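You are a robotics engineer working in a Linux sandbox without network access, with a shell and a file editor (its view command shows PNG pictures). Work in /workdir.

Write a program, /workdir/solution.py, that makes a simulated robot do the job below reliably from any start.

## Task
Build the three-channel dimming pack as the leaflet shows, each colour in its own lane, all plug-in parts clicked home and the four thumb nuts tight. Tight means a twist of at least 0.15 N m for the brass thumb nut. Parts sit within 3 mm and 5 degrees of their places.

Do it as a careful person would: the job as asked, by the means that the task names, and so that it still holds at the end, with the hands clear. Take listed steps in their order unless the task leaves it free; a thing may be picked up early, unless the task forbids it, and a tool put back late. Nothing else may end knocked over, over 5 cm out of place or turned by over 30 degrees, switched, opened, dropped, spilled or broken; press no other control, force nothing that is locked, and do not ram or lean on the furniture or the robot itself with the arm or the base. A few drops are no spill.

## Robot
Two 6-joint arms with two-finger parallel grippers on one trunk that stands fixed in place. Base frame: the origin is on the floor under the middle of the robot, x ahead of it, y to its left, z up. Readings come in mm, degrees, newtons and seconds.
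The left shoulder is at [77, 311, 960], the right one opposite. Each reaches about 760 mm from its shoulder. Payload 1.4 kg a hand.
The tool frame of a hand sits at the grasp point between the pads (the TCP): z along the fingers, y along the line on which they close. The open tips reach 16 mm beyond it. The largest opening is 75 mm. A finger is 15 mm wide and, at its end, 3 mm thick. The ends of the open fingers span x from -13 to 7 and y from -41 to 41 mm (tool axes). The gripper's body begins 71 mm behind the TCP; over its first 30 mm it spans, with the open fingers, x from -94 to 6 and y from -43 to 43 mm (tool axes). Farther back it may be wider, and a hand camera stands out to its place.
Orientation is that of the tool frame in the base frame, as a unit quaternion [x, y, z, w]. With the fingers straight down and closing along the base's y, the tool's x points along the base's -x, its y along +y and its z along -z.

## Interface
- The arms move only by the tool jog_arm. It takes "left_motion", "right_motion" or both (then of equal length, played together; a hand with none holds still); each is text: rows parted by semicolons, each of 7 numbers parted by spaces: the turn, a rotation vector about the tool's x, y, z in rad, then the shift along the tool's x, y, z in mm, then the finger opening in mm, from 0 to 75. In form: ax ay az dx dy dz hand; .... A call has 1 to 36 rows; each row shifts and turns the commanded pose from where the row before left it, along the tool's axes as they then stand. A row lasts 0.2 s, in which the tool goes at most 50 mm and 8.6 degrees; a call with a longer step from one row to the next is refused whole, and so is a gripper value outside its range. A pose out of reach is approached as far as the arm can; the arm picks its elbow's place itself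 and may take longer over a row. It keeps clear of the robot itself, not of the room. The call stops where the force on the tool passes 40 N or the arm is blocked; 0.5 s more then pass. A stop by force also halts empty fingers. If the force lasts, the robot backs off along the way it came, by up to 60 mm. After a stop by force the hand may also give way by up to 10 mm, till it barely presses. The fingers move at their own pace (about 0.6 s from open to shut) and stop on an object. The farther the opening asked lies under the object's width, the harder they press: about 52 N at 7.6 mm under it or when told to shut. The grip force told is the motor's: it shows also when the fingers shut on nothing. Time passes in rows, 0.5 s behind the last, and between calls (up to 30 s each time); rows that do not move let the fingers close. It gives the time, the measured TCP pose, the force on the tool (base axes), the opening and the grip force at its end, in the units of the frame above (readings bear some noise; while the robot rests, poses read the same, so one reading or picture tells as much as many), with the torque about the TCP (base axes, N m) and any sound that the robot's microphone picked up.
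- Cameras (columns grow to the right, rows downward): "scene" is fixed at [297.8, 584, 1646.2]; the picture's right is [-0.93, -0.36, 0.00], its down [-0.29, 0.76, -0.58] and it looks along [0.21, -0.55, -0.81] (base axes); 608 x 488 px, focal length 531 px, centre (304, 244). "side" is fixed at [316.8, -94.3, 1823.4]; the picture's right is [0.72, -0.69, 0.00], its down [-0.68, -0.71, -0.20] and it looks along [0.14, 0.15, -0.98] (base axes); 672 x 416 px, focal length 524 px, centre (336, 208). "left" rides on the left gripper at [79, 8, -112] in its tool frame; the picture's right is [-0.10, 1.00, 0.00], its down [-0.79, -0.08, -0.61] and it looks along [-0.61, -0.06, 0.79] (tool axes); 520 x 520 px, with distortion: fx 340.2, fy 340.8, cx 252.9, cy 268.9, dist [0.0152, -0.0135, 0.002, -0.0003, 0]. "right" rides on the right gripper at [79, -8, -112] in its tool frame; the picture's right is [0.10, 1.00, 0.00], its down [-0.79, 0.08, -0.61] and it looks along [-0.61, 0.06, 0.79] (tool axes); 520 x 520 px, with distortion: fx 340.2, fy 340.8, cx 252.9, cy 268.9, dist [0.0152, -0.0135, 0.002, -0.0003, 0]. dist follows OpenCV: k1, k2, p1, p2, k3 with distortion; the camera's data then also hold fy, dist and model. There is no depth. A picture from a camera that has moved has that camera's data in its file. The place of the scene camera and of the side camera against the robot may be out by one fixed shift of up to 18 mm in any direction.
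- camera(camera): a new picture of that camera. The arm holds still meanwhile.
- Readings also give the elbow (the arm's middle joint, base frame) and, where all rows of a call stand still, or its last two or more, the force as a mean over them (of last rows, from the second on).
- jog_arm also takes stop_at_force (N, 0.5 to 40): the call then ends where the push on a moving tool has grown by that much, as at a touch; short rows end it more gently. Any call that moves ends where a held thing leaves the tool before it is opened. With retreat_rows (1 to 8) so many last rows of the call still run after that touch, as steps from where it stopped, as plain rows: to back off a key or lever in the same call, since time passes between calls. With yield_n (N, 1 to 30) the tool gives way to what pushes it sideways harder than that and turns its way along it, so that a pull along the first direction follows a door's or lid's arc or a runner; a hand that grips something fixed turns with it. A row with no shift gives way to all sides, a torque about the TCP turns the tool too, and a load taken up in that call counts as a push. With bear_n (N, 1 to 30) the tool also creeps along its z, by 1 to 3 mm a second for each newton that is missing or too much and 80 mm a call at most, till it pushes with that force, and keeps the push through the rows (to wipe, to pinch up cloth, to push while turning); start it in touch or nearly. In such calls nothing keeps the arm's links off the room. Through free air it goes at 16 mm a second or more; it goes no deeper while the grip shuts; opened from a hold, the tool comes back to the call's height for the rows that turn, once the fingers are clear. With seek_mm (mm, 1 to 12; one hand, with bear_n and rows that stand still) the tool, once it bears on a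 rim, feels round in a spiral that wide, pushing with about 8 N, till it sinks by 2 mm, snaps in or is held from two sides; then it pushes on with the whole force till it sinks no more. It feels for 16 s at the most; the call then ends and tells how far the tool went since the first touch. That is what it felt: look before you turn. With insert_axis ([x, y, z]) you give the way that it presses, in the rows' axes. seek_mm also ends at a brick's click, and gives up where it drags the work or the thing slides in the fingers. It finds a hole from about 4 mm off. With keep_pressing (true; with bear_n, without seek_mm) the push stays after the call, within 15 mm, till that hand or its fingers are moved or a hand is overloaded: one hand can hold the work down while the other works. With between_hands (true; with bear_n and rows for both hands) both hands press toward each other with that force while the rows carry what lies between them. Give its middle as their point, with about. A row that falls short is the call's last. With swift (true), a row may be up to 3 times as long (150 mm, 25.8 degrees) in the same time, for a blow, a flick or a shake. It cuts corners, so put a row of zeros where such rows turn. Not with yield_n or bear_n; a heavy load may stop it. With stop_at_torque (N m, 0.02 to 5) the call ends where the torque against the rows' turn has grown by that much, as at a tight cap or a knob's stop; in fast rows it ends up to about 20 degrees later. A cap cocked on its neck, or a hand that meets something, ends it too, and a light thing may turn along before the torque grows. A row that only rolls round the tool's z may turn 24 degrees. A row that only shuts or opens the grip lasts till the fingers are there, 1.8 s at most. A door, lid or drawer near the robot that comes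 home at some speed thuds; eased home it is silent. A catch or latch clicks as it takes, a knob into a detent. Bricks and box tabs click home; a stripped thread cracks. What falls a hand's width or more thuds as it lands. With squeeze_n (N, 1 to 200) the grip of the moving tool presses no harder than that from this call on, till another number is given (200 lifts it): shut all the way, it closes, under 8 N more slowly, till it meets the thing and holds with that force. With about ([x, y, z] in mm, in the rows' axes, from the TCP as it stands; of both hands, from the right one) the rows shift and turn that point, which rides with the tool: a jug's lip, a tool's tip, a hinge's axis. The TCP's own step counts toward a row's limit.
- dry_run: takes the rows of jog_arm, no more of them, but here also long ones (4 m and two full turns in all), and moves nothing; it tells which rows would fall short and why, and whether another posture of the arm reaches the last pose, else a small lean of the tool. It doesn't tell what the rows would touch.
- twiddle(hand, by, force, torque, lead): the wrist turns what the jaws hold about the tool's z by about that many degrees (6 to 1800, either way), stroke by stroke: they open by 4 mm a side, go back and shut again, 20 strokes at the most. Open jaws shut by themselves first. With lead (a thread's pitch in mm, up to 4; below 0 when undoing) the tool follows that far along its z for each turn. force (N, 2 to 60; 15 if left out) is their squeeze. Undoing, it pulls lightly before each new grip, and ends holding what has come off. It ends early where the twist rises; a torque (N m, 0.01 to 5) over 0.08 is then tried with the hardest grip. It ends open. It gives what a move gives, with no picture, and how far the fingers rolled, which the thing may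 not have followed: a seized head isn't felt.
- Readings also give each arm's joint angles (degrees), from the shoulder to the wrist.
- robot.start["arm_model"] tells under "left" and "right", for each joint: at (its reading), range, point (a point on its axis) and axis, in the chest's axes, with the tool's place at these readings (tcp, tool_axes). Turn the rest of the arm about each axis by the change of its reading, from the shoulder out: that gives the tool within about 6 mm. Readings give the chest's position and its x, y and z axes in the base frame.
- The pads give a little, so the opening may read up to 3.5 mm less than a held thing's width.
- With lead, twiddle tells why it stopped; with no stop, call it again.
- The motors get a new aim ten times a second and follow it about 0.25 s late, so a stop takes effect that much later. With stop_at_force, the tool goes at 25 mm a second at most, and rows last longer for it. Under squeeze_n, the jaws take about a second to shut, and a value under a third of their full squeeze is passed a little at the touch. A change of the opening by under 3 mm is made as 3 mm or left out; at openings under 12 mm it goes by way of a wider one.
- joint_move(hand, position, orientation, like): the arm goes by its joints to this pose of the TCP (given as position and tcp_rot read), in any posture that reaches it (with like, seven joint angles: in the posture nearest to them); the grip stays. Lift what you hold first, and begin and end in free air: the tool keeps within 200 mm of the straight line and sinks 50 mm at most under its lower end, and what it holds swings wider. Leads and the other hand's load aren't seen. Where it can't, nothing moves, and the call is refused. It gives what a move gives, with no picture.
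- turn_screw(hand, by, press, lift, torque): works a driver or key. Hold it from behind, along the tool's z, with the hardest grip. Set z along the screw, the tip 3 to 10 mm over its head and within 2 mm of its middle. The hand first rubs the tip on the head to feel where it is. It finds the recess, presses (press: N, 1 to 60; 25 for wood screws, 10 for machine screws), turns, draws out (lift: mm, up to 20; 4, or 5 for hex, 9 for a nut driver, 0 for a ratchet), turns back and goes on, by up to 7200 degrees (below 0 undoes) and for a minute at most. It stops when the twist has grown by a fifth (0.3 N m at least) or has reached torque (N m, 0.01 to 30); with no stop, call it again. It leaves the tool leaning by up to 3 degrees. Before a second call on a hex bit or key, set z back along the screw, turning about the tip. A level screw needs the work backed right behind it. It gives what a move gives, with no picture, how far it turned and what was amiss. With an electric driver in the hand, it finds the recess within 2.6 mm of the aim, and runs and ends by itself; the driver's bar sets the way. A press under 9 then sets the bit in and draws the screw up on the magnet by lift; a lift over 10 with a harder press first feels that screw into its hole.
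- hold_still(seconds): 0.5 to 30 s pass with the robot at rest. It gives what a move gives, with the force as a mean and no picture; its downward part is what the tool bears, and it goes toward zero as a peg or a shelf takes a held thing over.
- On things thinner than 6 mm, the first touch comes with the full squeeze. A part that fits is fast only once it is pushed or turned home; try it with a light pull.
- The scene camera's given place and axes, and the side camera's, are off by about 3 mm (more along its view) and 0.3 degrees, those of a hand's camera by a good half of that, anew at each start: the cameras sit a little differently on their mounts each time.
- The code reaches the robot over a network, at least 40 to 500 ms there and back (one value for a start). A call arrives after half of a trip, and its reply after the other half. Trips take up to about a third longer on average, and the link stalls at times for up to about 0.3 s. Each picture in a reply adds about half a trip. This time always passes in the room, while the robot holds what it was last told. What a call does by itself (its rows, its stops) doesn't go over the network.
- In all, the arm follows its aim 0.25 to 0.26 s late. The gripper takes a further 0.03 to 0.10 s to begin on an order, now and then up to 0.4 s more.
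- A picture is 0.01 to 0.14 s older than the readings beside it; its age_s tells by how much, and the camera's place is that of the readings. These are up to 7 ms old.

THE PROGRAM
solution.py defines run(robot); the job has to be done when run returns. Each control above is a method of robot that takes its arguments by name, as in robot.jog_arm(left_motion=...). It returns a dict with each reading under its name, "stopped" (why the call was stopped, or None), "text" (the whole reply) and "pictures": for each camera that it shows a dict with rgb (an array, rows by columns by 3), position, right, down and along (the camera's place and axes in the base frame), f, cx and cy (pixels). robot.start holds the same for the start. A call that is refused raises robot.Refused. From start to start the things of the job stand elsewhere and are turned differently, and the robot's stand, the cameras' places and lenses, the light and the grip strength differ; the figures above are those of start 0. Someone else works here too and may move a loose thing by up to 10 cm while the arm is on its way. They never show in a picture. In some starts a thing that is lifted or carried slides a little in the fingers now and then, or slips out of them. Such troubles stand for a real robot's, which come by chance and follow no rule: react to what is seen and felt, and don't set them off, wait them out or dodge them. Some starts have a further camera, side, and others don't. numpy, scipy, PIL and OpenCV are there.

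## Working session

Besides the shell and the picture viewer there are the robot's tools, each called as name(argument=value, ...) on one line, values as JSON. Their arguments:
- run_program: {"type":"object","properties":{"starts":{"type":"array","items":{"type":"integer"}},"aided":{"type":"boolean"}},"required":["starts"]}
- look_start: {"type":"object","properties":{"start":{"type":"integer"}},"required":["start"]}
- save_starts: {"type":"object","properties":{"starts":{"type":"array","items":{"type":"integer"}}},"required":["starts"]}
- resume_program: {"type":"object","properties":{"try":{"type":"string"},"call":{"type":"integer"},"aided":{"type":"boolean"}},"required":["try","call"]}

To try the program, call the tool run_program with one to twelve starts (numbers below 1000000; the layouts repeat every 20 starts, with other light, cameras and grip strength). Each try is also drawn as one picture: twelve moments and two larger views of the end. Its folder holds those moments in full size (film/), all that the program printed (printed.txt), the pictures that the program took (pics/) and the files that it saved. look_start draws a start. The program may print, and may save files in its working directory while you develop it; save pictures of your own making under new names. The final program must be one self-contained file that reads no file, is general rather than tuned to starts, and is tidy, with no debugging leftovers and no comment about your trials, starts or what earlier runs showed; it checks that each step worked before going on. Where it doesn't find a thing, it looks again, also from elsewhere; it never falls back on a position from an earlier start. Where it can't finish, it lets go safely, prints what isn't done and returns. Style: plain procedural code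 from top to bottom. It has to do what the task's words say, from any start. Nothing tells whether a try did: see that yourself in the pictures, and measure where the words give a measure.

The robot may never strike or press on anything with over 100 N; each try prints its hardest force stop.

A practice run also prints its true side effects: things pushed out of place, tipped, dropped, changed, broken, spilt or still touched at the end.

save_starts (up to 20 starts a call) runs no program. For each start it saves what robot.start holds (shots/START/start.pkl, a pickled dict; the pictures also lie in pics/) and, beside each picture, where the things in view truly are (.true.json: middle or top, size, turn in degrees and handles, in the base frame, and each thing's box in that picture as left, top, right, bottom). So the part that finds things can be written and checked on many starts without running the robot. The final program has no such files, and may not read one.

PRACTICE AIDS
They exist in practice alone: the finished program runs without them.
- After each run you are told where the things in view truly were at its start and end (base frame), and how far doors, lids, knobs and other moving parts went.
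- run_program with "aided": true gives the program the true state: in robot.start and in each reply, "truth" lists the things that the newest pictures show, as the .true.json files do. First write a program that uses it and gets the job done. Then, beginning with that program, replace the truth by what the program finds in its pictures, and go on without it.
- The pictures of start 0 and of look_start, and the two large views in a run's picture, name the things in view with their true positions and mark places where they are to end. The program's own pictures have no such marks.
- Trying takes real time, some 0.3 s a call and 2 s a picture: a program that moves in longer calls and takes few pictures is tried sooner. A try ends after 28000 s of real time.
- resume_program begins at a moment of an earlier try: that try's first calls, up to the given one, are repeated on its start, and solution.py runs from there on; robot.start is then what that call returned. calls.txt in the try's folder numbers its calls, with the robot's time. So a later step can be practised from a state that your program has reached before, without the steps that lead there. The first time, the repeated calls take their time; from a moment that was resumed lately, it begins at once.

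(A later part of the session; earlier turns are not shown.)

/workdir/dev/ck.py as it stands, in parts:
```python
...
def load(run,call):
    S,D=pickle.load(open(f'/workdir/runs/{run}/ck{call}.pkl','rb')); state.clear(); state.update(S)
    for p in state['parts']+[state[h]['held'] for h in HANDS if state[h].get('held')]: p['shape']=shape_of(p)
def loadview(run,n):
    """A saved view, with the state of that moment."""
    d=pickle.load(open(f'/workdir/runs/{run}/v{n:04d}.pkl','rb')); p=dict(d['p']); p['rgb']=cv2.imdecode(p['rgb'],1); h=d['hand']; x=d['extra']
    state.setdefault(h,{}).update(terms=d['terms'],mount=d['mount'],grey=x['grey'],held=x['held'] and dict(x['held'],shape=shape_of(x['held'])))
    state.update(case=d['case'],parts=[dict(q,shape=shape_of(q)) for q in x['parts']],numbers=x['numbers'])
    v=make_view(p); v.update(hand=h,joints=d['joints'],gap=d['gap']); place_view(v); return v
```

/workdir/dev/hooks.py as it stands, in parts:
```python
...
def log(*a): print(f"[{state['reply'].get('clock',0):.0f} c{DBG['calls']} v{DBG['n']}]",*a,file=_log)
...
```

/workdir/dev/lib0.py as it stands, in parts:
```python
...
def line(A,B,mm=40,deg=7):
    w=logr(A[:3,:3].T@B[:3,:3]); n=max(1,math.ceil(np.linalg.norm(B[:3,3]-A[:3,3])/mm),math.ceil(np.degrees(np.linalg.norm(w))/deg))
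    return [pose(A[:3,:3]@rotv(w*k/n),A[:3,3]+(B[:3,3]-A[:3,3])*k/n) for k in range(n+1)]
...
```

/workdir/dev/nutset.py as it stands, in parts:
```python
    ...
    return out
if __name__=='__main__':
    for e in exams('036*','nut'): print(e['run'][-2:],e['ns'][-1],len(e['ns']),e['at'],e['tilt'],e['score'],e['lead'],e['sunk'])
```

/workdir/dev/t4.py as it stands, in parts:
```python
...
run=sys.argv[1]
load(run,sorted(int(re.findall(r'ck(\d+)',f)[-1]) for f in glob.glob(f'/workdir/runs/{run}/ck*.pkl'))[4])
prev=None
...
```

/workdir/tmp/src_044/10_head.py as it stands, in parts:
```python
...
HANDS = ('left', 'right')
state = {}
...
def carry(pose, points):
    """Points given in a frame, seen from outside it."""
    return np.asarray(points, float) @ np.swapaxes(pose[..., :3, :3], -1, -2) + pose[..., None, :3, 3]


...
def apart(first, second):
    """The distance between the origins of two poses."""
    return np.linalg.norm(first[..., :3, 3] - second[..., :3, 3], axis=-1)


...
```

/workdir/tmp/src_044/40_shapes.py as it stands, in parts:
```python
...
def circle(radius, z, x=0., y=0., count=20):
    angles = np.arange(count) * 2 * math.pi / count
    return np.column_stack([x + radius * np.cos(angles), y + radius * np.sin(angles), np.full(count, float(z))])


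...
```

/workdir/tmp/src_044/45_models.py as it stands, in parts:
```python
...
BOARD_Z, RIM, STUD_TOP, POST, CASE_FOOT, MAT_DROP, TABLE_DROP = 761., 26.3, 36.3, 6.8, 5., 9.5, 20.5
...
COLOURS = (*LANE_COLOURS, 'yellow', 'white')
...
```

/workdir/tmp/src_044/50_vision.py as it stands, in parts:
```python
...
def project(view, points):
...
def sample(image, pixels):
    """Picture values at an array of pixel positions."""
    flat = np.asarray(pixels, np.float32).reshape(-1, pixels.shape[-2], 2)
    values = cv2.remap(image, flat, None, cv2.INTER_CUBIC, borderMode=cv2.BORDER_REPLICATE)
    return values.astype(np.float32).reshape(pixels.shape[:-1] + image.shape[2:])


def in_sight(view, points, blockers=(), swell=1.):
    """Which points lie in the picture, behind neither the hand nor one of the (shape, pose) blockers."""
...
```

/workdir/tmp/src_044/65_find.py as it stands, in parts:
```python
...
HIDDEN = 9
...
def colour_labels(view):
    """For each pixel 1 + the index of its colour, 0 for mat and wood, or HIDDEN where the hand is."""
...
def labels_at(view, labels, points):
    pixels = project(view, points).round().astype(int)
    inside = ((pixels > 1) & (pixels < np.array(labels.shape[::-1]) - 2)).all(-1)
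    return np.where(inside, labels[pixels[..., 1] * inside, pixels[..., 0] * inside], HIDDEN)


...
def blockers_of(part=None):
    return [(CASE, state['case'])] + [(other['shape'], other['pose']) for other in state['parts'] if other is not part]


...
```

```bash
cd /workdir; grep -n "found\|examined" runs/045_start180/log.txt | cut -c1-150 | head -34; sed -n 636,712p runs/045_start180/log.txt | cut -c1-170
```

```text
12:[153 c101 v44]   found black plate [  27.  -262.4    5.4] tilt 0 0.8088998111427111 716
13:[153 c101 v44]   found red dimmer [-76.1 244.6   2.1] tilt 0 score 0.65 lead 0.38 marks 0.76 sunk 0.65
14:[153 c101 v44]   found white outlet [ 58.5 314.6   7. ] tilt 1 score 0.80 lead 0.14 marks 0.88 sunk -0.20
15:[153 c101 v44]   found white outlet [ 58.5 244.6   7.1] tilt 1 score 0.73 lead 0.13 marks 0.78 sunk -0.54
16:[153 c101 v44]   found white outlet [ 58.3 174.8   6.9] tilt 1 score 0.63 lead 0.13 marks 0.80 sunk -0.42
17:[153 c101 v44]   found blue dimmer [-28.3 336.5   5.3] tilt 90 score 0.70 lead 0.32 marks 0.83 sunk 0.35
18:[153 c101 v44]   found green dimmer [-111.6   53.8    5.3] tilt 90 score 0.70 lead 0.15 marks 0.96 sunk 0.14
19:[153 c101 v44]   found green knob [ -72.  -194.9   -0. ] tilt 1 score 0.86 lead 0.38 marks 0.00 sunk -0.57
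20:[153 c101 v44]   found blue knob [ -90.2 -258.7    0.1] tilt 1 score 0.78 lead 0.44 marks 0.00 sunk -0.78
21:[153 c101 v44]   found red knob [-121.9 -379.5    0.6] tilt 1 score 0.66 lead 0.36 marks 0.00 sunk -1.88
22:[153 c101 v44]   found yellow fuse [-25.  218.6  -4.2] tilt 89 score 0.60 lead 0.22 marks 0.24 sunk 0.88
23:[153 c101 v44]   found yellow fuse [-42.1 183.7  -3.9] tilt 90 score 0.80 lead 0.30 marks 0.87 sunk 0.85
24:[153 c101 v44]   found red lens [-105.8 -321.1   -4. ] tilt 3 score 0.74 lead 0.15 marks 0.00 sunk -1.03
25:[153 c101 v44]   found yellow nut [-114.8  184.4   -1.8] tilt 2 score 0.78 lead 0.65 marks 1.98 sunk 2.89
26:[153 c101 v44]   found yellow nut [-203.2  149.5   -2.5] tilt 1 score 0.74 lead 0.56 marks 1.91 sunk -9.43
27:[153 c101 v44]   found yellow nut [-217.7  193.6  -12.9] tilt 0 score 0.95 lead 0.70 marks 1.80 sunk 1.76
28:[153 c101 v44]   found yellow fuse [-161.3  328.5   -3. ] tilt 83 score 0.38 lead 0.08 marks 0.00 sunk 1.87
29:[153 c101 v44]   found blue lens [-160.7 -308.7   -4.7] tilt 0 score 0.89 lead 0.18 marks 0.00 sunk -1.59
30:[153 c101 v44]   found yellow nut [-135.4  387.    -8.7] tilt 90 score 0.46 lead 0.23 marks 0.69 sunk 0.12
31:[153 c101 v44]   found green lens [-173.6 -355.5   -4. ] tilt 3 score 0.78 lead 0.21 marks 0.00 sunk -1.10
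34:[181 c109 v47]   examined green dimmer [-111.7   53.7    5.8] tilt 90 score 0.72 lead 0.12 marks 0.88 sunk -0.73 3 views
68:[269 c167 v55]   examined white outlet [201.2 165.4   7.4] tilt 1 score 0.81 lead 0.15 marks 0.98 sunk -1.37 3 views
79:[302 c190 v61]   examined white outlet [ 53.2 317.2   7.1] tilt 0 score 0.94 lead 0.15 marks 0.98 sunk -0.92 3 views
104:[361 c227 v71]   examined white outlet [202.7 236.1   7.2] tilt 1 score 0.85 lead 0.13 marks 0.97 sunk -1.05 3 views
115:[401 c255 v77]   examined white outlet [130.8 259.5   6.9] tilt 0 score 0.90 lead 0.15 marks 0.98 sunk -0.48 3 views
140:[459 c292 v87]   examined white outlet [204.  306.2   7.1] tilt 1 score 0.78 lead 0.13 marks 0.93 sunk -0.77 3 views
151:[511 c324 v93]   examined white outlet [  -6.7 -158.4    8. ] tilt 1 score 0.38 lead 0.18 marks 0.98 sunk -1.12 3 views
177:[577 c363 v103]   examined yellow fuse [101.6 176.2  -3. ] tilt 91 score 0.76 lead 0.27 marks 0.93 sunk -0.78 3 views
188:[618 c389 v109]   examined yellow fuse [-24.8 262.5  -3.3] tilt 90 score 0.76 lead 0.19 marks 0.24 sunk -0.43 3 views
199:[658 c415 v115]   examined yellow fuse [-27.6 261.9   1.5] tilt 0 score 0.86 lead 0.12 marks 0.98 sunk -0.27 3 views
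224:[711 c447 v125]   examined yellow fuse [117.8 209.6  -3. ] tilt 90 score 0.78 lead 0.19 marks 0.28 sunk -0.99 3 views
235:[753 c474 v131]   examined yellow fuse [ 27.3 316.3  -3.6] tilt 90 score 0.87 lead 0.29 marks 0.93 sunk 0.09 3 views
246:[792 c498 v137]   examined yellow fuse [ 25.3 318.1   1.5] tilt 0 score 0.81 lead 0.13 marks 0.96 sunk -0.07 3 views
271:[869 c544 v151]   examined yellow fuse [-17.3 324.4  -3.4] tilt 90 score 0.69 lead 0.02 marks 0.17 sunk -0.32 7 views
[1957 c1098 v279]     anchor left [-0.13 -0.32  0.59 -0.64 -0.16  0.08]
[1968 c1105 v282]   examined yellow nut [  3.4 382.8  -8.6] tilt 90 score 0.53 lead 0.30 marks 0.92 sunk -0.04 3 views
[1968 c1105 v282] plan yellow nut [  3.4 382.8  -8.6] tilt 90 score 0.53 lead 0.30 marks 0.92 sunk -0.04 ('left', 24.0, '2.1', 't-30 y89', 't54 y-0', False)
[1971 c1106 v282]     anchor left [-0.   -0.15 -0.01 -0.07 -0.07  0.02]
[1975 c1109 v283]     refit nut [0.22 0.22] match 0.57 n 75 col 0.96 [-0.66 -0.71 -0.14 -0.42 -0.    0.83]
[1979 c1112 v283]     creep [ 0.22 -0.05  0.55 -0.01 -0.44  0.01]
[1986 c1117 v283]     creep [-0.34  0.1   0.64 -0.1  -0.29  0.05]
[1987 c1118 v283]     shut 22.2 for 24.0 51.6
[1989 c1120 v284]     refit nut [0.21 0.2  0.09 0.09] match 0.65 n 59 col 0.97 [ 0.16 -0.45  0.22 -0.69 -0.01 -0.02]
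[1995 c1122 v285]     refit nut [-0.01 -0.07 -0.04 -0.12] match 0.56 n 60 col 1.00 [ 0.3   0.15 -0.01 -0.   -0.55 -0.  ]
[2004 c1129 v285]     creep [-0.69  1.07 -2.04  0.43  0.59 -0.19]
[2014 c1133 v285]     anchor right [ 0.12  0.17  0.01 -0.1  -0.02 -0.18]
[2049 c1148 v292]   examined yellow nut [  -4.8 -159.7    1.4] tilt 89 score -0.27 lead 0.01 marks 0.20 sunk 2.35 7 views
[2052 c1149 v292]     anchor right [-0.01 -0.19 -0.01 -0.04  0.06 -0.03]
[2086 c1168 v300]     anchor left [ 0.01  0.13  0.03 -0.03  0.29  0.05]
[2136 c1197 v313]     anchor right [-0.04 -0.07 -0.04  0.09  0.07  0.05]
[2150 c1206 v317]   examined yellow nut [  -3.7 -158.9    0.8] tilt 42 score -0.20 lead 0.05 marks 0.95 sunk 3.08 4 views
[2157 c1208 v317]     anchor left [ 0.02  0.35 -0.38 -0.01  0.04 -0.04]
[2171 c1217 v321] TROUBLE no yellow nut was found
[2171 c1217 v321] CK 1217 trouble
[2177 c1222 v321]     anchor left [ 0.04 -0.05 -0.15  0.17 -0.03 -0.13]
[2181 c1225 v322]     case match 0.85 n 563 [ 0.23  0.63  0.56 -0.12  0.06 -0.16]
[2186 c1227 v322]     anchor right [-0.02 -0.   -0.09 -0.04 -0.1  -0.08]
[2217 c1246 v330]     anchor left [ 0.17  0.19  0.02 -0.09  0.02 -0.08]
[2268 c1275 v343]     anchor right [-0.07 -0.02  0.09 -0.01 -0.07 -0.01]
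[2278 c1282 v346]   examined yellow nut [  -1.1 -160.5    1.3] tilt 90 score -0.21 lead 0.05 marks 0.53 sunk 4.96 3 views
[2284 c1284 v346]     anchor left [ 0.    0.23 -0.26 -0.05  0.08  0.03]
[2298 c1293 v350] TROUBLE no yellow nut was found
[2298 c1293 v350] CK 1293 trouble
[2305 c1298 v350]     anchor left [ 0.07  0.02 -0.38  0.22 -0.   -0.17]
[2308 c1301 v351]     case match 0.84 n 586 [-0.53 -0.1   0.34 -0.15  0.16  0.02]
[2314 c1303 v351]     anchor right [-0.07  0.02 -0.05  0.02 -0.02  0.14]
[2344 c1322 v359]     anchor left [ 0.12  0.02 -0.04 -0.08  0.01  0.02]
[2395 c1351 v372]     anchor right [-0.15 -0.01 -0.13  0.03  0.03  0.32]
[2412 c1360 v376]   examined yellow nut [  -2.9 -161.3    1.3] tilt 90 score -0.22 lead 0.00 marks -0.04 sunk 4.39 4 views
[2417 c1362 v376]     anchor left [ 0.1   0.17  0.11 -0.09 -0.04 -0.12]
[2431 c1371 v380] TROUBLE no yellow nut was found
[2431 c1371 v380] CK 1371 trouble
[2437 c1376 v380]     anchor left [-0.07 -0.11  0.05 -0.03  0.02  0.05]
[2441 c1379 v381]     case match 0.88 n 550 [ 0.61 -0.05  0.91 -0.19  0.03  0.01]
[2446 c1381 v381]     anchor right [-0.14  0.08 -0.18  0.09  0.11  0.16]
[2477 c1400 v389]     anchor left [ 0.07  0.22 -0.05 -0.06 -0.09 -0.03]
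[2528 c1429 v402]     anchor right [ 0.05  0.21 -0.29  0.21  0.02 -0.18]
[2539 c1436 v405]   examined yellow nut [  -1.5 -159.8    1.4] tilt 90 score -0.18 lead 0.07 marks 0.56 sunk 5.24 3 views
[2545 c1438 v405]     anchor left [ 0.04  0.1  -0.05 -0.09  0.02  0.03]
[2559 c1447 v409] TROUBLE no yellow nut was found
[2559 c1447 v409] CK 1447 trouble
[2565 c1452 v409]     anchor left [ 0.04  0.11 -0.36  0.28 -0.1  -0.13]
[2569 c1455 v410]     case match 0.83 n 586 [-1.02 -1.08  0.94 -0.01  0.05 -0.36]
[2574 c1457 v410]     anchor right [-0.07 -0.12  0.05 -0.11  0.06  0.04]
[2605 c1476 v418]     anchor left [ 0.06 -0.09  0.03 -0.07  0.04  0.03]
[2655 c1505 v431]     anchor right [ 0.11  0.04 -0.02 -0.16 -0.05  0.07]
[2666 c1512 v434]   examined yellow nut [   1.1 -161.7    1.4] tilt 90 score -0.23 lead 0.15 marks 0.75 sunk 6.12 3 views
[2672 c1514 v434]     anchor left [ 0.08 -0.03  0.09 -0.18  0.05  0.01]
[2685 c1523 v438] TROUBLE no yellow nut was found
[2685 c1523 v438] CK 1523 trouble
[2692 c1528 v438]     anchor left [ 0.03  0.3  -0.73  0.46 -0.07 -0.11]
[2696 c1531 v439]     case match 0.85 n 572 [ 1.21  1.11  1.2  -0.27 -0.02  0.31]
[2701 c1533 v439]     anchor right [ 0.07  0.06 -0.13 -0.08 -0.08 -0.08]
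[2732 c1552 v447]     anchor left [ 0.08  0.11 -0.19  0.11 -0.02  0.05]
[2782 c1581 v460]     anchor right [ 0.1   0.24 -0.3   0.14 -0.13 -0.05]
[2792 c1588 v463]   examined yellow nut [  -1.  -160.8    1.8] tilt 84 score -0.28 lead 0.06 marks 0.68 sunk 7.09 3 views
[2798 c1590 v463]     anchor left [-0.14  0.31 -0.2   0.02  0.01  0.24]
[2812 c1599 v467] TROUBLE no yellow nut was found
[2812 c1599 v467] CK 1599 trouble
[2819 c1604 v467]     anchor left [ 0.02  0.14 -0.24  0.34 -0.02 -0.02]
[2822 c1607 v468]     case match 0.87 n 542 [ 0.16 -0.2   0.79 -0.24  0.13  0.07]
[2828 c1609 v468]     anchor right [ 0.01 -0.07  0.04 -0.15  0.08  0.14]
[2858 c1628 v476]     anchor left [ 0.08  0.04 -0.04  0.03 -0.12  0.  ]
[2909 c1657 v489]     anchor right [-0.1   0.03 -0.1   0.03  0.02  0.09]
[2928 c1668 v494]   examined yellow nut [  -4.2 -159.    -1.1] tilt 2 score 0.36 lead 0.73 marks 1.97 sunk 0.28 5 views
[2928 c1668 v494]   found yellow nut [  -4.2 -159.    -1.1] tilt 2 score 0.36 lead 0.73 marks 1.97 sunk 0.28
[2928 c1668 v494] plan yellow nut [  -4.2 -159.    -1.1] tilt 2 score 0.36 lead 0.73 marks 1.97 sunk 0.28 ('right', 24.0, '2.8', 't-6 y4', 't-4 y35', True)
[2931 c1669 v494]     anchor right [-0.07 -0.02  0.07 -0.14  0.04  0.1 ]
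[2935 c1672 v495]     refit nut [ 0.03 -0.06] match 0.51 n 61 col 0.97 [ 1.63  0.32 -5.04 -1.07 -2.36  1.5 ]
[2939 c1675 v495]     creep [-0.57  0.43 -0.71  0.08  0.28  0.08]
[2946 c1680 v495]     creep [ 0.24  0.04  0.43 -0.14 -0.29  0.08]
```

```bash
cd /workdir; cat src/65_find.py; cat dev/ck.py dev/show.py
```

```text
# ---------------------------------------------------------------------------------------------------- recognising parts

HIDDEN = 9
OUTWARD = circle(1, 0, count=16)[:, :2]
LIES = np.array([about(2, yaw * DEG) @ Rotation.align_vectors([UP], [unit(np.array(up, float))])[0].as_matrix()
                 for up in itertools.product((0, 1), (0, 1), (1, 0, -1)) if any(up) for yaw in range(0, 360, 30)])


def colour_labels(view):
    """For each pixel 1 + the index of its colour, 0 for mat and wood, or HIDDEN where the hand is."""
    if 'labels' not in view:
        red, green, blue = np.moveaxis(view['image'] / np.float32(state[view['hand']]['grey']) + .025, -1, 0)
        warm, cool = np.log(red / green), np.log(blue / green)
        pale = (cool - warm < -.2) & (green > .3) | (green > 1.35)
        masks = dict(white=(cool > -.38) & (np.abs(warm - .11) < .14) & pale,
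                     yellow=(cool < np.maximum(-.3 - 1.25 * warm, -.85)) & (warm > -.15), blue=cool > .2,
                     red=warm > .25 - .8 * np.minimum(cool, 0), green=(warm < -.2) & (cool < .08))
        view['labels'] = np.zeros(warm.shape, np.uint8)
        for colour, mask in masks.items():
            mask = cv2.medianBlur(np.uint8(mask), 3)
            for way, size in ((cv2.MORPH_OPEN, 5 if colour == 'white' else 3), (cv2.MORPH_CLOSE, 3)):
                mask = cv2.morphologyEx(mask, way, np.ones((size, size)))
            view['labels'][mask > 0] = 1 + COLOURS.index(colour)
        paint_out(view, view['labels'], [(gripper_shape(round(view['gap']))['solids'], view['tool'])], 3)
    return view['labels']


def paint_out(view, labels, things, margin):
    """Marks the (solids, pose) things, and so many pixels round them, as hidden."""
    for solids, pose in things:
        for points in solids:
            points = carry(pose, points)
            if ((points - view['camera'][:3, 3]) @ view['camera'][:3, 2]).min() > 5:
                outline = cv2.convexHull(np.clip(project(view, points), -3000, 3000).round().astype(np.int32))
                cv2.fillConvexPoly(labels, outline, HIDDEN)
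                cv2.polylines(labels, [outline], True, HIDDEN, 2 * margin + 1)
    return labels


def labels_at(view, labels, points):
    pixels = project(view, points).round().astype(int)
    inside = ((pixels > 1) & (pixels < np.array(labels.shape[::-1]) - 2)).all(-1)
    return np.where(inside, labels[pixels[..., 1] * inside, pixels[..., 0] * inside], HIDDEN)


def outline_map(view, colour, others):
    """Signed distance to the outline of a colour's patches, its slopes, and where something else may hide it."""
    labels = paint_out(view, colour_labels(view).copy(), others, 0)
    own = np.uint8(labels == 1 + COLOURS.index(colour))
    hidden = cv2.dilate(np.uint8((labels > 0) & (own == 0)), np.ones((5, 5)))
    hidden[[0, 1, -2, -1]] = hidden[:, [0, 1, -2, -1]] = 1
    for outline in cv2.findContours(own, cv2.RETR_CCOMP, cv2.CHAIN_APPROX_SIMPLE)[0]:
        if cv2.contourArea(outline) < 500:
            cv2.fillPoly(own, [outline], 1)
    outside, inside = (np.minimum(cv2.distanceTransform(mask, cv2.DIST_L2, 5), 99) for mask in (1 - own, own))
    distance = cv2.GaussianBlur(outside - inside + own - .5, (0, 0), 1)
    return np.dstack([distance, *np.gradient(distance)[::-1], np.float32(hidden)])


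def outline_evidence(view, outlines, body, poses, shifts):
    """For points round the silhouette at each pose: how a step moves them, their distances and their weights."""
    corners = carry(poses, body)
    tips = np.take_along_axis(corners, (project(view, corners) @ OUTWARD.T).argmax(1)[..., None], 1)
    points = np.concatenate([(tips * share + np.roll(tips, 1, 1) * (1 - share)) for share in (.2, .5, .8)], 1)
    lengths = np.tile(np.linalg.norm(tips - np.roll(tips, 1, 1), axis=-1) + 2, 3)
    local = carry(inverse(view['camera']), points + shifts[:, None])
    found = sample(outlines, project(view, points + shifts[:, None]))
    slopes, depths = found[..., 1:3], local[..., 2:]
    pull = np.concatenate([slopes, -(slopes * local[..., :2]).sum(-1, keepdims=True) / depths], -1)
    pull = pull * view['focal'][0] / depths @ view['camera'][:3, :3].T
    moves = np.concatenate([pull, np.cross(points - poses[:, None, :3, 3], pull)], -1)
    return moves, found[..., 0], (found[..., 3] < .5) * lengths / lengths.sum(1, keepdims=True)


def fit_outlines(views, maps, body, poses, prior):
    """Slides many poses of a convex body onto the outlines. Gives poses, each view's shifts and misfits, best first."""
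    start, shifts = poses, np.zeros((len(poses), len(views), 3))
    firmness = np.diag(np.r_[np.zeros(6), np.full(3 * len(views), VIEW_SHIFT ** -2 if len(views) > 1 else 1e4)])
    firmness[:6, :6] = np.linalg.inv(prior)
    for stage, blur in enumerate((16, 12, 9, 7, 5, 4, 3, 3, 2.5, 2, 2, 1.5, 1.5, 1.5)):
        found = [outline_evidence(view, maps[k], body, poses, shifts[:, k]) for k, view in enumerate(views)]
        moves = np.concatenate([np.concatenate([move, np.kron(np.arange(len(views)) == k, move[..., :3])], -1)
                                for k, (move, *_) in enumerate(found)], 1)
        errors, seen = (np.concatenate([entry[column] for entry in found], 1) for column in (1, 2))
        nearness = 1 / (1 + (errors / blur) ** 2)
        misfit = .5 + (seen * (.5 - nearness)).sum(1) / len(views) + .004 * (shifts ** 2).sum(-1).mean(1)
        weighted = np.swapaxes(moves * (40 * seen * nearness ** 2 / blur ** 2)[..., None], 1, 2)
        home = np.hstack([step_between(poses, start), -shifts.reshape(len(poses), -1)])
        damping = np.diag(np.r_[np.zeros(3), np.full(3, 1e4 if stage < 2 else 4), np.zeros(3 * len(views))])
        wanted = (home @ firmness)[..., None] - weighted @ errors[..., None]
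        steps = np.linalg.solve(weighted @ moves + firmness + damping, wanted)[..., 0]
        poses, shifts = nudged(poses, steps[:, :6]), shifts + steps[:, 6:].reshape(shifts.shape)
        order = np.argsort(misfit)[:None if stage < 5 else 50]
        poses, shifts, start = poses[order], shifts[order], start[order]
    return poses, shifts, misfit[order]


def shifted(views, shifts):
    return [dict(view, camera=frame(-shift) @ view['camera'], tool=frame(-shift) @ view['tool'])
            for view, shift in zip(views, shifts)]


def common_shift(views, point, shifts):
    """The one shift that best stands for the views' own, which count only across their lines of sight."""
    sights = unit(np.array([view['camera'][:3, 3] for view in views]) - point)
    across = np.eye(3) - .97 * sights[:, :, None] * sights[:, None]
    return np.linalg.solve(across.sum(0), (across @ shifts[..., None]).sum(0))[:, 0]


def mark_evidence(views, name, pose, blockers):
    """From -1 to 1: whether the kind's marks show where the pose puts them. 0 where no view faces them."""
    votes, weights = [0.], [.15]
    for view, mark in itertools.product(views, KINDS[name]['marks']):
        spot = carry(pose, [mark])
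        facing = unit(view['camera'][:3, 3] - spot[0]) @ pose[:3, 2] * np.sign(mark[2])
        if facing > .2 and in_sight(view, spot, blockers)[0]:
            face = [0, 0, np.clip(mark[2], -12 if name == 'dimmer' else -99, 12 if name == 'dimmer' else 99)]
            around = face + circle(1, 0, count=12) * np.where(KINDS[name]['round'], 5.5, KINDS[name]['size'] / 2 - 2.5)
            plain = np.median(np.log(sample(view['image'], project(view, carry(pose, around))) + 8), 0)
            near = np.log(sample(view['image'], project(view, carry(pose, mark + circle(.8, 0, count=6)))) + 8)
            votes.append(np.clip((np.abs(near - plain).max() - .42) / .2, -1, 1))
            weights.append(min(facing, .5) ** 2 * 4)
    return float(np.dot(votes, weights) / sum(weights))


def boss_evidence(views, pose, blockers):
    """From -1 to 1: whether a level nut's top is as plain, or as broken by the boss, as the pose has it."""
    face, contrasts = pose[:3, 3] + np.vstack([circle(radius, 4.5, count=24) for radius in (6, 8, 10)]), []
    for view in views:
        seen = in_sight(view, face, blockers)
        if abs(pose[2, 2]) > .93 and seen.mean() > .6:
            shades = np.log(sample(view['image'], project(view, face))[seen].sum(-1) + 20)
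            contrasts.append(np.ptp(np.percentile(shades, (8, 92))))
    return float(np.clip((.29 - min(contrasts, default=.29)) / .12, -1, 1) * np.sign(pose[2, 2]))


def ground_under(point):
    """Height of the mat or the table under a point."""
    local = carry(inverse(state['station']), [point])[0, :2]
    on_mat = ((local > MAT[:, :2].min(0)) & (local < MAT[:, :2].max(0))).all()
    return BOARD_Z - (MAT_DROP if on_mat else TABLE_DROP)


def levelled(name, pose, within=math.pi / 2):
    """The pose with a face, or a round body's side, made level; None if it leans more than that."""
    up = pose[2, :3]
    if KINDS[name]['round'] and abs(up[2]) < .7:
        target = unit(up * [1, 1, 0])
    else:
        target = np.sign(up) * (np.arange(3) == np.abs(up).argmax())
    if up @ target <= math.cos(within):
        return None
    axis = np.cross(target, up)
    return pose @ frame(turn=rotation(unit(axis) * math.asin(np.linalg.norm(axis))))


def same_lie(name, first, second):
    alike = np.abs((first[:3, :3] * second[:3, :3]).sum(0)) > .94
    return first[:3, 2] @ second[:3, 2] > .94 and (KINDS[name]['round'] or alike.all()) and apart(first, second) < 6


def blockers_of(part=None):
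    return [(CASE, state['case'])] + [(other['shape'], other['pose']) for other in state['parts'] if other is not part]


def blockers_near(point, part=None):
    return [(shape, pose) for shape, pose in blockers_of(part)
            if np.linalg.norm(pose[:3, 3] - point) < np.abs(shape['corners']).max() + 80]


def rising_past(blockers, point):
    """The solids of the blockers that reach about as high as a point, with their poses."""
    return [([points for points in shape['solids'] if carry(pose, points)[:, 2].max() > point[2] - 5], pose)
            for shape, pose in blockers]


def identify(views, colour, point, names):
    """The likeliest part of that colour near the point, as a dict with its kind, pose and score."""
    views = sorted((view for view in views if labels_at(view, colour_labels(view), point) != HIDDEN),
                   key=lambda view: np.linalg.norm(view['camera'][:3, 3] - point))[:6]
    if len(views) < 2:
        return None
    others = blockers_near(point)
    maps = [outline_map(view, colour, rising_past(others, point)) for view in views]
    options = []
    for name in names:
        kept, fits = [], fit_outlines(views, maps, KINDS[name]['body'], frame(point, LIES), spread(10, 40))
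        for pose, shifts, misfit in zip(*fits):
            if len(kept) < 8 and not any(same_lie(name, pose, other) for *_, other in kept):
                kept.append((misfit, name, shifts, pose))
        options += kept
    options.sort(key=lambda option: option[0])
    found = []
    for misfit, name, shifts, pose in [option for option in options if option[0] < options[0][0] + .15][:8]:
        shape, level = KINDS[name]['shape'], levelled(name, pose, 12 * DEG)
        for start, lean in [(pose, 4)] + ([] if level is None else [(level, .3)]):
            fit = fit_edges(shifted(views, shifts), shape, start, spread(1, (lean, lean, 3)), others, (3, 2.5), 6)
            aligned = shifted(views, shifts + fit['shifts'])
            marks = mark_evidence(aligned, name, fit['pose'], others)
            if name == 'nut':
                marks += boss_evidence(aligned, fit['pose'], others)
            placed = frame(common_shift(views, point, shifts + fit['shifts'])) @ fit['pose']
            sunk = ground_under(placed[:3, 3]) - carry(placed, shape['corners'])[:, 2].min()
            resting = lean < 1 and -4 < sunk < 7
            placed = raised(placed, max(.5 * sunk * resting, sunk - 1))
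            found.append(dict(kind=name, colour=colour, shape=shape, pose=placed, resting=resting,
                              #D marks=marks, misfit=misfit, match=fit['match'], sunk=sunk,
                              score=fit['match'] - misfit + .15 * marks + .06 * resting - .02 * max(sunk - 4, 0)))
    best = max(found, key=lambda part: part['score'])
    rivals = [part for part in found if part['kind'] != best['kind'] or part['pose'][:3, 2] @ best['pose'][:3, 2] < .8]
    return dict(best, lead=best['score'] - max((part['score'] for part in rivals), default=-1))


def strange_spots(views, grid, known, open_floor=True):
    """Points of a grid, with their colours, where the views agree on something not yet known. Clearest first."""
    points = grid.reshape(-1, 3)
    votes = np.zeros((HIDDEN + 1, len(points)), np.float32)
    for view in views:
        labels = paint_out(view, colour_labels(view).copy(), known, 4)
        votes[labels_at(view, labels, points), np.arange(len(points))] += 1
    spots = []
    for index, colour in enumerate(COLOURS):
        share = open_floor * (votes[index + 1] / (votes[:HIDDEN].sum(0) + .7)).reshape(grid.shape[:3])
        share = cv2.GaussianBlur(share, (0, 0), .8).ravel() * bool(missing(colour))
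        places, share = points[share > .42], share[share > .42]
        while len(places):
            middle = places[share.argmax()]
            for _ in range(4):
                near = np.linalg.norm(places - middle, axis=1) < (13 if colour == 'yellow' else 20)
                middle = np.average(places[near], 0, (share[near] - .4) ** 2)
            spots.append((share.max() + near.sum() / 500, colour, middle))
            far = np.linalg.norm((places - middle)[:, :2], axis=1) > (17 if colour == 'yellow' else 25)
            rest = far & (share < share.max())
            places, share = places[rest], share[rest]
    return [spot[1:] for spot in sorted(spots, key=lambda spot: -spot[0])]


def lattice(xs, ys, zs):
    return np.stack(np.meshgrid(np.arange(*xs, 4.), np.arange(*ys, 4.), zs, indexing='ij'), -1)


def spots_on_table(views):
    grid = lattice((-244, 230), (-500, 500), np.array([5, 16, 25, 34]) - TABLE_DROP)
    open_floor = (grid[..., 0] < 132) | (np.abs(grid[..., 1] + 10) > 255) & (grid[..., 1] < 430)
    known = [([block(136, 236, -MAT_DROP, RIM)], state['case'])] + obstacles()[3:]
    return strange_spots(views, carry(state['station'], grid), known, open_floor)


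def spots_in_case(views):
    heights = np.array([8, 16]) + RIM + 3 if fitted_at(PLATE_SEAT) else np.array([7, 15, 23, 31, 39])
    grid = carry(state['case'], lattice((-68, 69), (-116, 117), heights))
    return strange_spots(views, grid, rising_past(blockers_of(), grid[0, 0, 0]))


"""Loads the program with a checkpoint's state."""
import sys,pickle,os,re,time,glob
sys.path.insert(0,'/workdir/dev'); import build
exec(compile(re.sub(r'(?m)^ *#D .*\n','',build.source()),'solution','exec'))
np.set_printoptions(precision=2,suppress=True,linewidth=200)
U6=np.array([1,1,1,DEG,DEG,DEG])
def shape_of(part): return PLATE if part['kind']=='plate' else KINDS[part['kind']]['shape']
def tiltyaw(T): return 't%.0f y%.0f'%(math.asin(np.clip(T[2,0],-1,1))/DEG*-1, math.atan2(-T[0,1],T[1,1])/DEG)
def load(run,call):
    S,D=pickle.load(open(f'/workdir/runs/{run}/ck{call}.pkl','rb')); state.clear(); state.update(S)
    for p in state['parts']+[state[h]['held'] for h in HANDS if state[h].get('held')]: p['shape']=shape_of(p)
def loadview(run,n):
    """A saved view, with the state of that moment."""
    d=pickle.load(open(f'/workdir/runs/{run}/v{n:04d}.pkl','rb')); p=dict(d['p']); p['rgb']=cv2.imdecode(p['rgb'],1); h=d['hand']; x=d['extra']
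    state.setdefault(h,{}).update(terms=d['terms'],mount=d['mount'],grey=x['grey'],held=x['held'] and dict(x['held'],shape=shape_of(x['held'])))
    state.update(case=d['case'],parts=[dict(q,shape=shape_of(q)) for q in x['parts']],numbers=x['numbers'])
    v=make_view(p); v.update(hand=h,joints=d['joints'],gap=d['gap']); place_view(v); return v
"""show.py run n[,n..] [scale] [o=overlay l=labels] [x0,y0,x1,y1] [cols]"""
from env import *
run=sys.argv[1]; ns=eval('['+sys.argv[2]+']'); sc=float(sys.argv[3]) if len(sys.argv)>3 else 1.5; mode=sys.argv[4] if len(sys.argv)>4 else ''
box=eval(sys.argv[5]) if len(sys.argv)>5 else (60,40,460,340)
ims=[]
for n in ns:
    v=scene(run,n); held=state[v['hand']]['held']
    items=[(p['shape'],p['pose']) for p in state['parts']]+([(held['shape'],v['tool']@held['grip'])] if held else [])+([(CASE,state['case'])] if 'c' in mode else [])
    ims.append(overlay(v,items if 'o' in mode else [],sc,box,text=f'{n}',gain=1.6 if 'g' in mode else 1))
    if 'l' in mode: ims.append(cv2.resize(PAL[colour_labels(v)][box[1]:box[3],box[0]:box[2]],None,fx=sc,fy=sc,interpolation=0))
if os.path.exists('/workdir/tmp/a.png'): os.remove('/workdir/tmp/a.png')
grid(ims,int(sys.argv[6]) if len(sys.argv)>6 else min(len(ims),max(1,int(1500/((box[2]-box[0])*sc)))))
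```

```bash
cd /workdir/dev; python3 - <<'EOF'
from ck import *
run='045_start180'
load(run,1097)
PAL=np.array([[60,60,60],[255,255,255],[255,220,0],[255,0,0],[0,255,0],[0,0,255],[0,0,0],[0,0,0],[0,0,0],[120,0,120]],np.uint8)
print(COLOURS)
tiles=[]
for n in (286,287,288,289,314,315,490,492):
    v=loadview(run,n)
    P=carry(state['case'],[[-4.2,-159,-1.1]])
    u=project(v,P)[0].round().astype(int); r=55
    img=np.pad(np.uint8(np.clip(v['image'],0,255)),((r,r),(r,r),(0,0)))[u[1]:u[1]+2*r,u[0]:u[0]+2*r]
    lab=np.pad(PAL[colour_labels(v)],((r,r),(r,r),(0,0)))[u[1]:u[1]+2*r,u[0]:u[0]+2*r]
    t=np.vstack([cv2.resize(img,None,fx=1.8,fy=1.8,interpolation=cv2.INTER_CUBIC),cv2.resize(lab,None,fx=1.8,fy=1.8,interpolation=0)])
    cv2.putText(t,str(n),(3,14),0,.5,(255,255,0)); tiles.append(t)
    print(n,v['hand'],state[v['hand']]['grey'],img[r-8,r],img[r+8,r],img[r,r-10])
cv2.imwrite('/workdir/tmp/a.png',np.hstack(tiles)[...,::-1])
EOF
```

```text
('red', 'green', 'blue', 'yellow', 'white')
286 right [82.  95.5 84. ] [94 63 13] [9 3 0] [87 56  9]
287 right [82.  95.5 84. ] [226 201 100] [57 38  6] [173 144  65]
288 right [82.  95.5 84. ] [152 116  42] [12  5  0] [147 111  41]
289 right [82.  95.5 84. ] [135 107  45] [14  6  0] [117  78  16]
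314 right [82.  95.5 84. ] [96 63 12] [14  6  0] [96 62 11]
315 right [82.  95.5 84. ] [224 203 103] [53 34  4] [194 163  74]
490 right [82.  95.5 84. ] [96 63 11] [23 12  0] [95 62 11]
492 right [82.  95.5 84. ] [167 127  50] [9 3 0] [154 116  43]
```

View /workdir/tmp/a.png

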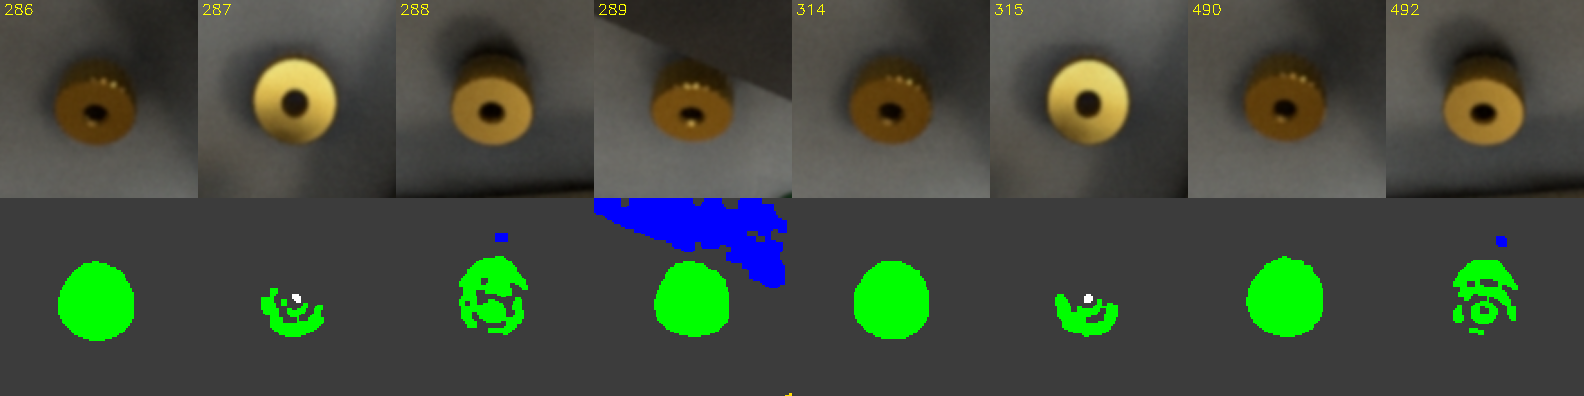

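```bash
cd /workdir/dev; cat > t48.py <<'EOF'
from ck import *
from multiprocessing import Pool
def work(d):
    run=os.path.basename(d); cks=sorted(int(re.findall(r'ck(\d+)',f)[0]) for f in glob.glob(d+'/ck*.pkl'))
    load(run,cks[min(5,len(cks)-1)]); nut,wood,mat=[],[],[]
    files=sorted(glob.glob(d+'/v*.pkl'))
    for f in files[45::3]:
        n=int(f[-8:-4])
        try: v=loadview(run,n)
        except Exception as e: continue
        lab=colour_labels(v); g=np.float32(state[v['hand']]['grey'])
        def take(P):
            P=P[in_sight(v,P,blockers_of()[:1])]
            P=P[labels_at(v,lab,P)!=HIDDEN] if len(P) else P
            if not len(P): return np.zeros((0,3))
            return sample(v['image'],project(v,P))/g+.025
        for p in state['parts']:
            if p['kind']=='nut' and p['pose'][2,2]>.98 and apart(p['pose'],v['camera'])<300 and not p.get('fitted'):
                P=carry(p['pose'],np.vstack([circle(7.5,4.5,count=10)]))
                P=P[in_sight(v,P,blockers_of(p))]
                if len(P):
                    c=take(P)
                    if len(c)>7: nut.append(np.r_[np.median(c,0),n])
        W=carry(state['station'],[[x,y,-TABLE_DROP] for x in (-232,122) for y in range(-300,360,40)]+[[x,y,-TABLE_DROP] for y in (-420,400) for x in range(-200,100,40)])
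        c=take(W); wood+= [np.r_[x,n] for x in c]
    return run,np.array(nut),np.array(wood)
if __name__=='__main__':
    with Pool(4) as p: R=p.map(work,sorted(glob.glob('/workdir/runs/04[35]_*')))
    pickle.dump(R,open('/workdir/tmp/col.pkl','wb'))
    img=np.full((700,1400,3),255,np.uint8)
    for k,col,rad in ((2,(160,160,160),1),(1,(0,0,255),2)):
        for r in R:
            a=r[k]
            if not len(a): continue
            w,c,b=np.log(a[:,0]/a[:,1]),np.log(a[:,2]/a[:,1]),np.log(a[:,1])
            cc=(255,0,0) if k==1 and '180' in r[0] else col
            for w1,c1,b1 in zip(w,c,b):
                cv2.circle(img,(int(100+w1*700),int(100-c1*350)),rad,cc,-1)
                cv2.circle(img,(int(1080+b1*250),int(350-(c1-max(-.3-1.25*w1,-.85))*500)),rad,cc,-1)
    ws=np.linspace(-.1,.8,30); cv2.polylines(img,[np.int32(np.c_[100+ws*700,100-np.maximum(-.3-1.25*ws,-.85)*350])],False,(0,150,0),1)
    cv2.line(img,(750,350),(1400,350),(0,150,0)); 
    for b in (.5,1,1.5,2): cv2.putText(img,str(b),(int(1080+math.log(b)*250),690),0,.5,(0,0,0))
    for m in (-.4,-.2,.2,.4): cv2.putText(img,str(m),(750,int(350-m*500)),0,.5,(0,0,0))
    for w in (0,.2,.4,.6,.8): cv2.putText(img,str(w),(int(100+w*700),690),0,.5,(0,0,0))
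    for c in (0,-.5,-1,-1.5): cv2.putText(img,str(c),(5,int(100-c*350)),0,.5,(0,0,0))
    cv2.imwrite('/workdir/tmp/a.png',img)
EOF
nproc; time python3 t48.py
```

```text
2
real	0m51.313s
user	0m56.402s
sys	0m13.114s
```

View /workdir/tmp/a.png

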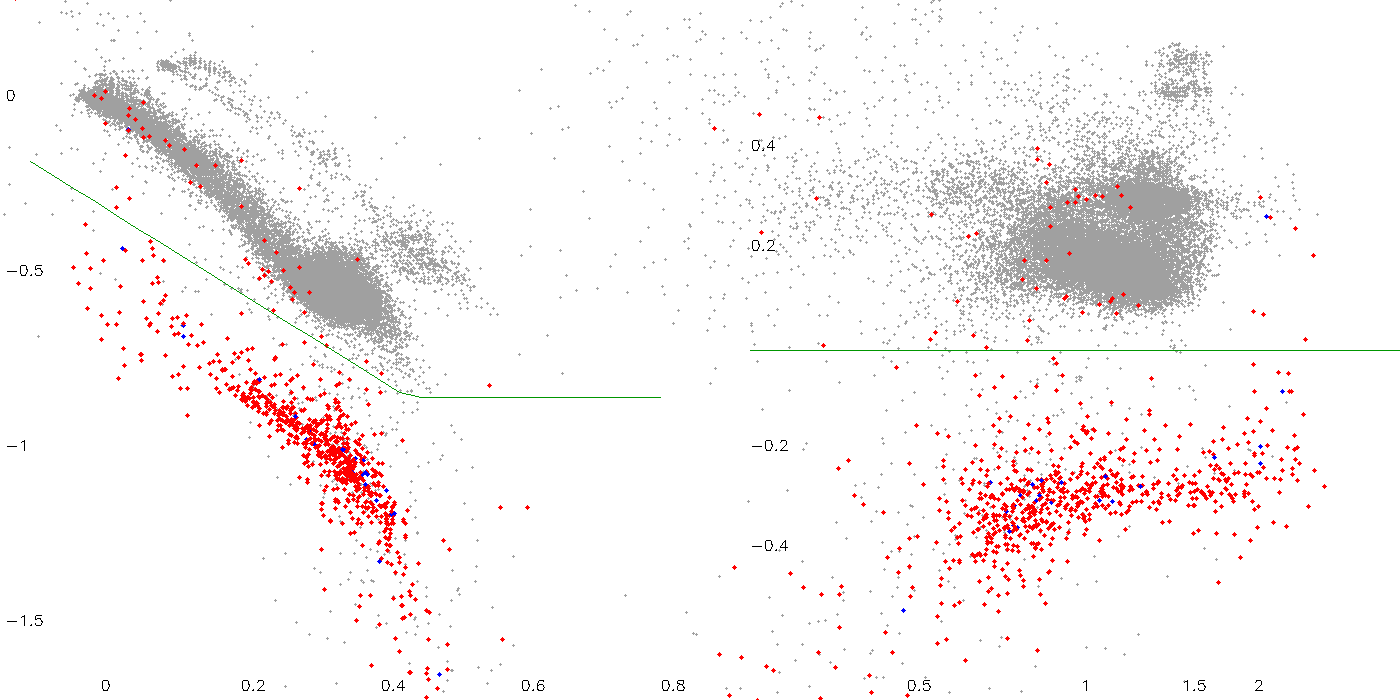

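```bash
cd /workdir/dev; cat > t49.py <<'EOF'
from ck import *
from multiprocessing import Pool
def work(d):
    run=os.path.basename(d); cks=sorted(int(re.findall(r'ck(\d+)',f)[0]) for f in glob.glob(d+'/ck*.pkl'))
    load(run,cks[min(5,len(cks)-1)]); out={h:[] for h in HANDS}
    for f in sorted(glob.glob(d+'/v*.pkl'))[26::4]:
        n=int(f[-8:-4])
        try: v=loadview(run,n)
        except Exception as e: continue
        lab=colour_labels(v); g=np.float32(state[v['hand']]['grey'])
        P=carry(state['station'],[[x,y,-MAT_DROP] for x in range(-185,100,15) for y in range(-370,360,15)])
        P=P[labels_at(v,lab,P)!=HIDDEN]
        if len(P): P=P[in_sight(v,P,blockers_of())]
        if len(P)<40: continue
        c=sample(v['image'],project(v,P))/g+.025
        out[v['hand']].append([n,np.median(np.log(c[:,0]/c[:,1])),np.median(np.log(c[:,2]/c[:,1])),np.median(c[:,1])])
    return run,{h:np.array(a) for h,a in out.items()},{h:state[h]['grey'] for h in HANDS}
if __name__=='__main__':
    with Pool(2) as p: R=p.map(work,sorted(glob.glob('/workdir/runs/04[35]_*')))
    for run,o,g in R:
        print(run,*[f"{h[0]} {g[h].round()} med {np.median(o[h][:,1:3],0)} sd {o[h][:,1:3].std(0)}" for h in HANDS if len(o[h])])
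    print([r for r in R if '180' in r[0]][0][1]['right'][::2].T)
EOF
python3 t49.py
```

```text
043_start140 l [100. 103. 101.] med [0.02 0.01] sd [0.07 0.06] r [90. 96. 85.] med [0.1  0.09] sd [0.01 0.02]
043_start141 l [ 99. 102. 102.] med [ 0.01 -0.02] sd [0.01 0.02] r [88. 88. 85.] med [ 0.01 -0.01] sd [0.01 0.02]
043_start142 l [95. 99. 97.] med [ 0.03 -0.01] sd [0.01 0.01] r [94. 92. 88.] med [-0.01  0.  ] sd [0.05 0.05]
043_start143 l [107. 110. 109.] med [ 0.03 -0.02] sd [0.01 0.01] r [74. 74. 68.] med [0.03 0.05] sd [0.05 0.04]
043_start145 l [106. 105. 103.] med [ 0.03 -0.04] sd [0.01 0.01] r [91. 94. 92.] med [ 0.01 -0.01] sd [0.04 0.04]
043_start147 l [106. 110. 110.] med [ 0.02 -0.04] sd [0.01 0.01] r [107. 111. 112.] med [ 0.   -0.02] sd [0.06 0.06]
043_start149 l [105. 105. 103.] med [ 0.03 -0.03] sd [0.01 0.01] r [108. 106. 102.] med [ 0.01 -0.01] sd [0.09 0.08]
043_start150 l [145. 143. 139.] med [ 0.02 -0.02] sd [0.01 0.01] r [125. 123. 117.] med [-0.01  0.01] sd [0.01 0.01]
043_start151 l [103. 107. 108.] med [ 0.01 -0.02] sd [0.01 0.01] r [104. 104. 102.] med [ 0.02 -0.02] sd [0.01 0.01]
043_start152 l [96. 97. 93.] med [ 0.03 -0.02] sd [0.01 0.01] r [106. 111. 107.] med [ 0.01 -0.01] sd [0.07 0.06]
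043_start153 l [116. 121. 122.] med [ 0.02 -0.02] sd [0.01 0.01] r [101.  98.  94.] med [0. 0.] sd [0.02 0.02]
043_start159 l [102. 104. 102.] med [ 0.02 -0.02] sd [0.03 0.03] r [94. 93. 90.] med [ 0.   -0.02] sd [0.01 0.01]
045_start166 l [124. 130. 129.] med [ 0.01 -0.02] sd [0.06 0.07] r [105. 109. 103.] med [ 0.01 -0.01] sd [0.01 0.01]
045_start169 l [111. 107. 103.] med [ 0.03 -0.03] sd [0.01 0.01] r [ 99. 102. 102.] med [ 0.   -0.01] sd [0.08 0.08]
045_start176 l [130. 128. 124.] med [ 0.01 -0.01] sd [0.06 0.05] r [ 91.  97. 100.] med [ 0.02 -0.03] sd [0.01 0.01]
045_start177 l [114. 113. 108.] med [ 0. -0.] sd [0.01 0.01] r [98. 99. 95.] med [0.   0.01] sd [0.01 0.01]
045_start180 l [111. 114. 112.] med [ 0.03 -0.02] sd [0.05 0.05] r [82. 96. 84.] med [0.13 0.11] sd [0.01 0.01]
045_start181 l [100. 102. 102.] med [ 0.02 -0.02] sd [0.03 0.04] r [94. 93. 90.] med [ 0.01 -0.01] sd [0.01 0.01]
045_start183 l [126. 129. 125.] med [ 0.02 -0.01] sd [0.01 0.01] r [120. 124. 116.] med [0.01 0.05] sd [0.01 0.01]
045_start185 l [108. 108. 107.] med [ 0.02 -0.04] sd [0.01 0.01] r [104. 106. 104.] med [ 0.   -0.02] sd [0.08 0.08]
045_start187 l [101. 101.  98.] med [ 0.03 -0.03] sd [0.01 0.01] r [95. 97. 96.] med [ 0.   -0.03] sd [0.05 0.05]
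045_start191 l [112. 112. 108.] med [ 0.02 -0.01] sd [0.01 0.01] r [107. 108. 108.] med [ 0.01 -0.02] sd [0.02 0.01]
045_start192 l [112. 106. 100.] med [ 0.03 -0.03] sd [0.01 0.01] r [ 99. 100.  96.] med [-0.   -0.02] sd [0.05 0.05]
045_start199 l [126. 125. 122.] med [ 0.01 -0.02] sd [0.03 0.03] r [119. 121. 121.] med [-0.    0.01] sd [0.02 0.01]
[[ 27.    91.    99.   207.   215.   243.   251.   259.   291.   299.   323.   355.   375.   387.   411.   443.   463.   475.   495.   503.   511.   519.   527.   535.   543.   551.   563.   571.  ]
 [  0.18   0.13   0.13   0.12   0.14   0.13   0.13   0.13   0.13   0.14   0.13   0.15   0.14   0.14   0.13   0.15   0.14   0.13   0.15   0.13   0.15   0.13   0.13   0.14   0.14   0.12   0.13   0.15]
 [  0.06   0.1    0.11   0.11   0.1    0.11   0.11   0.11   0.11   0.11   0.1    0.08   0.11   0.11   0.1    0.08   0.11   0.11   0.08   0.12   0.09   0.13   0.11   0.09   0.11   0.13   0.11   0.08]
 [  0.59   1.09   1.37   1.02   1.26   1.32   1.22   1.13   1.13   1.35   1.33   1.22   1.44   1.38   1.39   1.18   1.44   1.24   0.97   1.06   1.17   1.24   1.39   1.2    1.37   1.2    1.46   1.15]]
```

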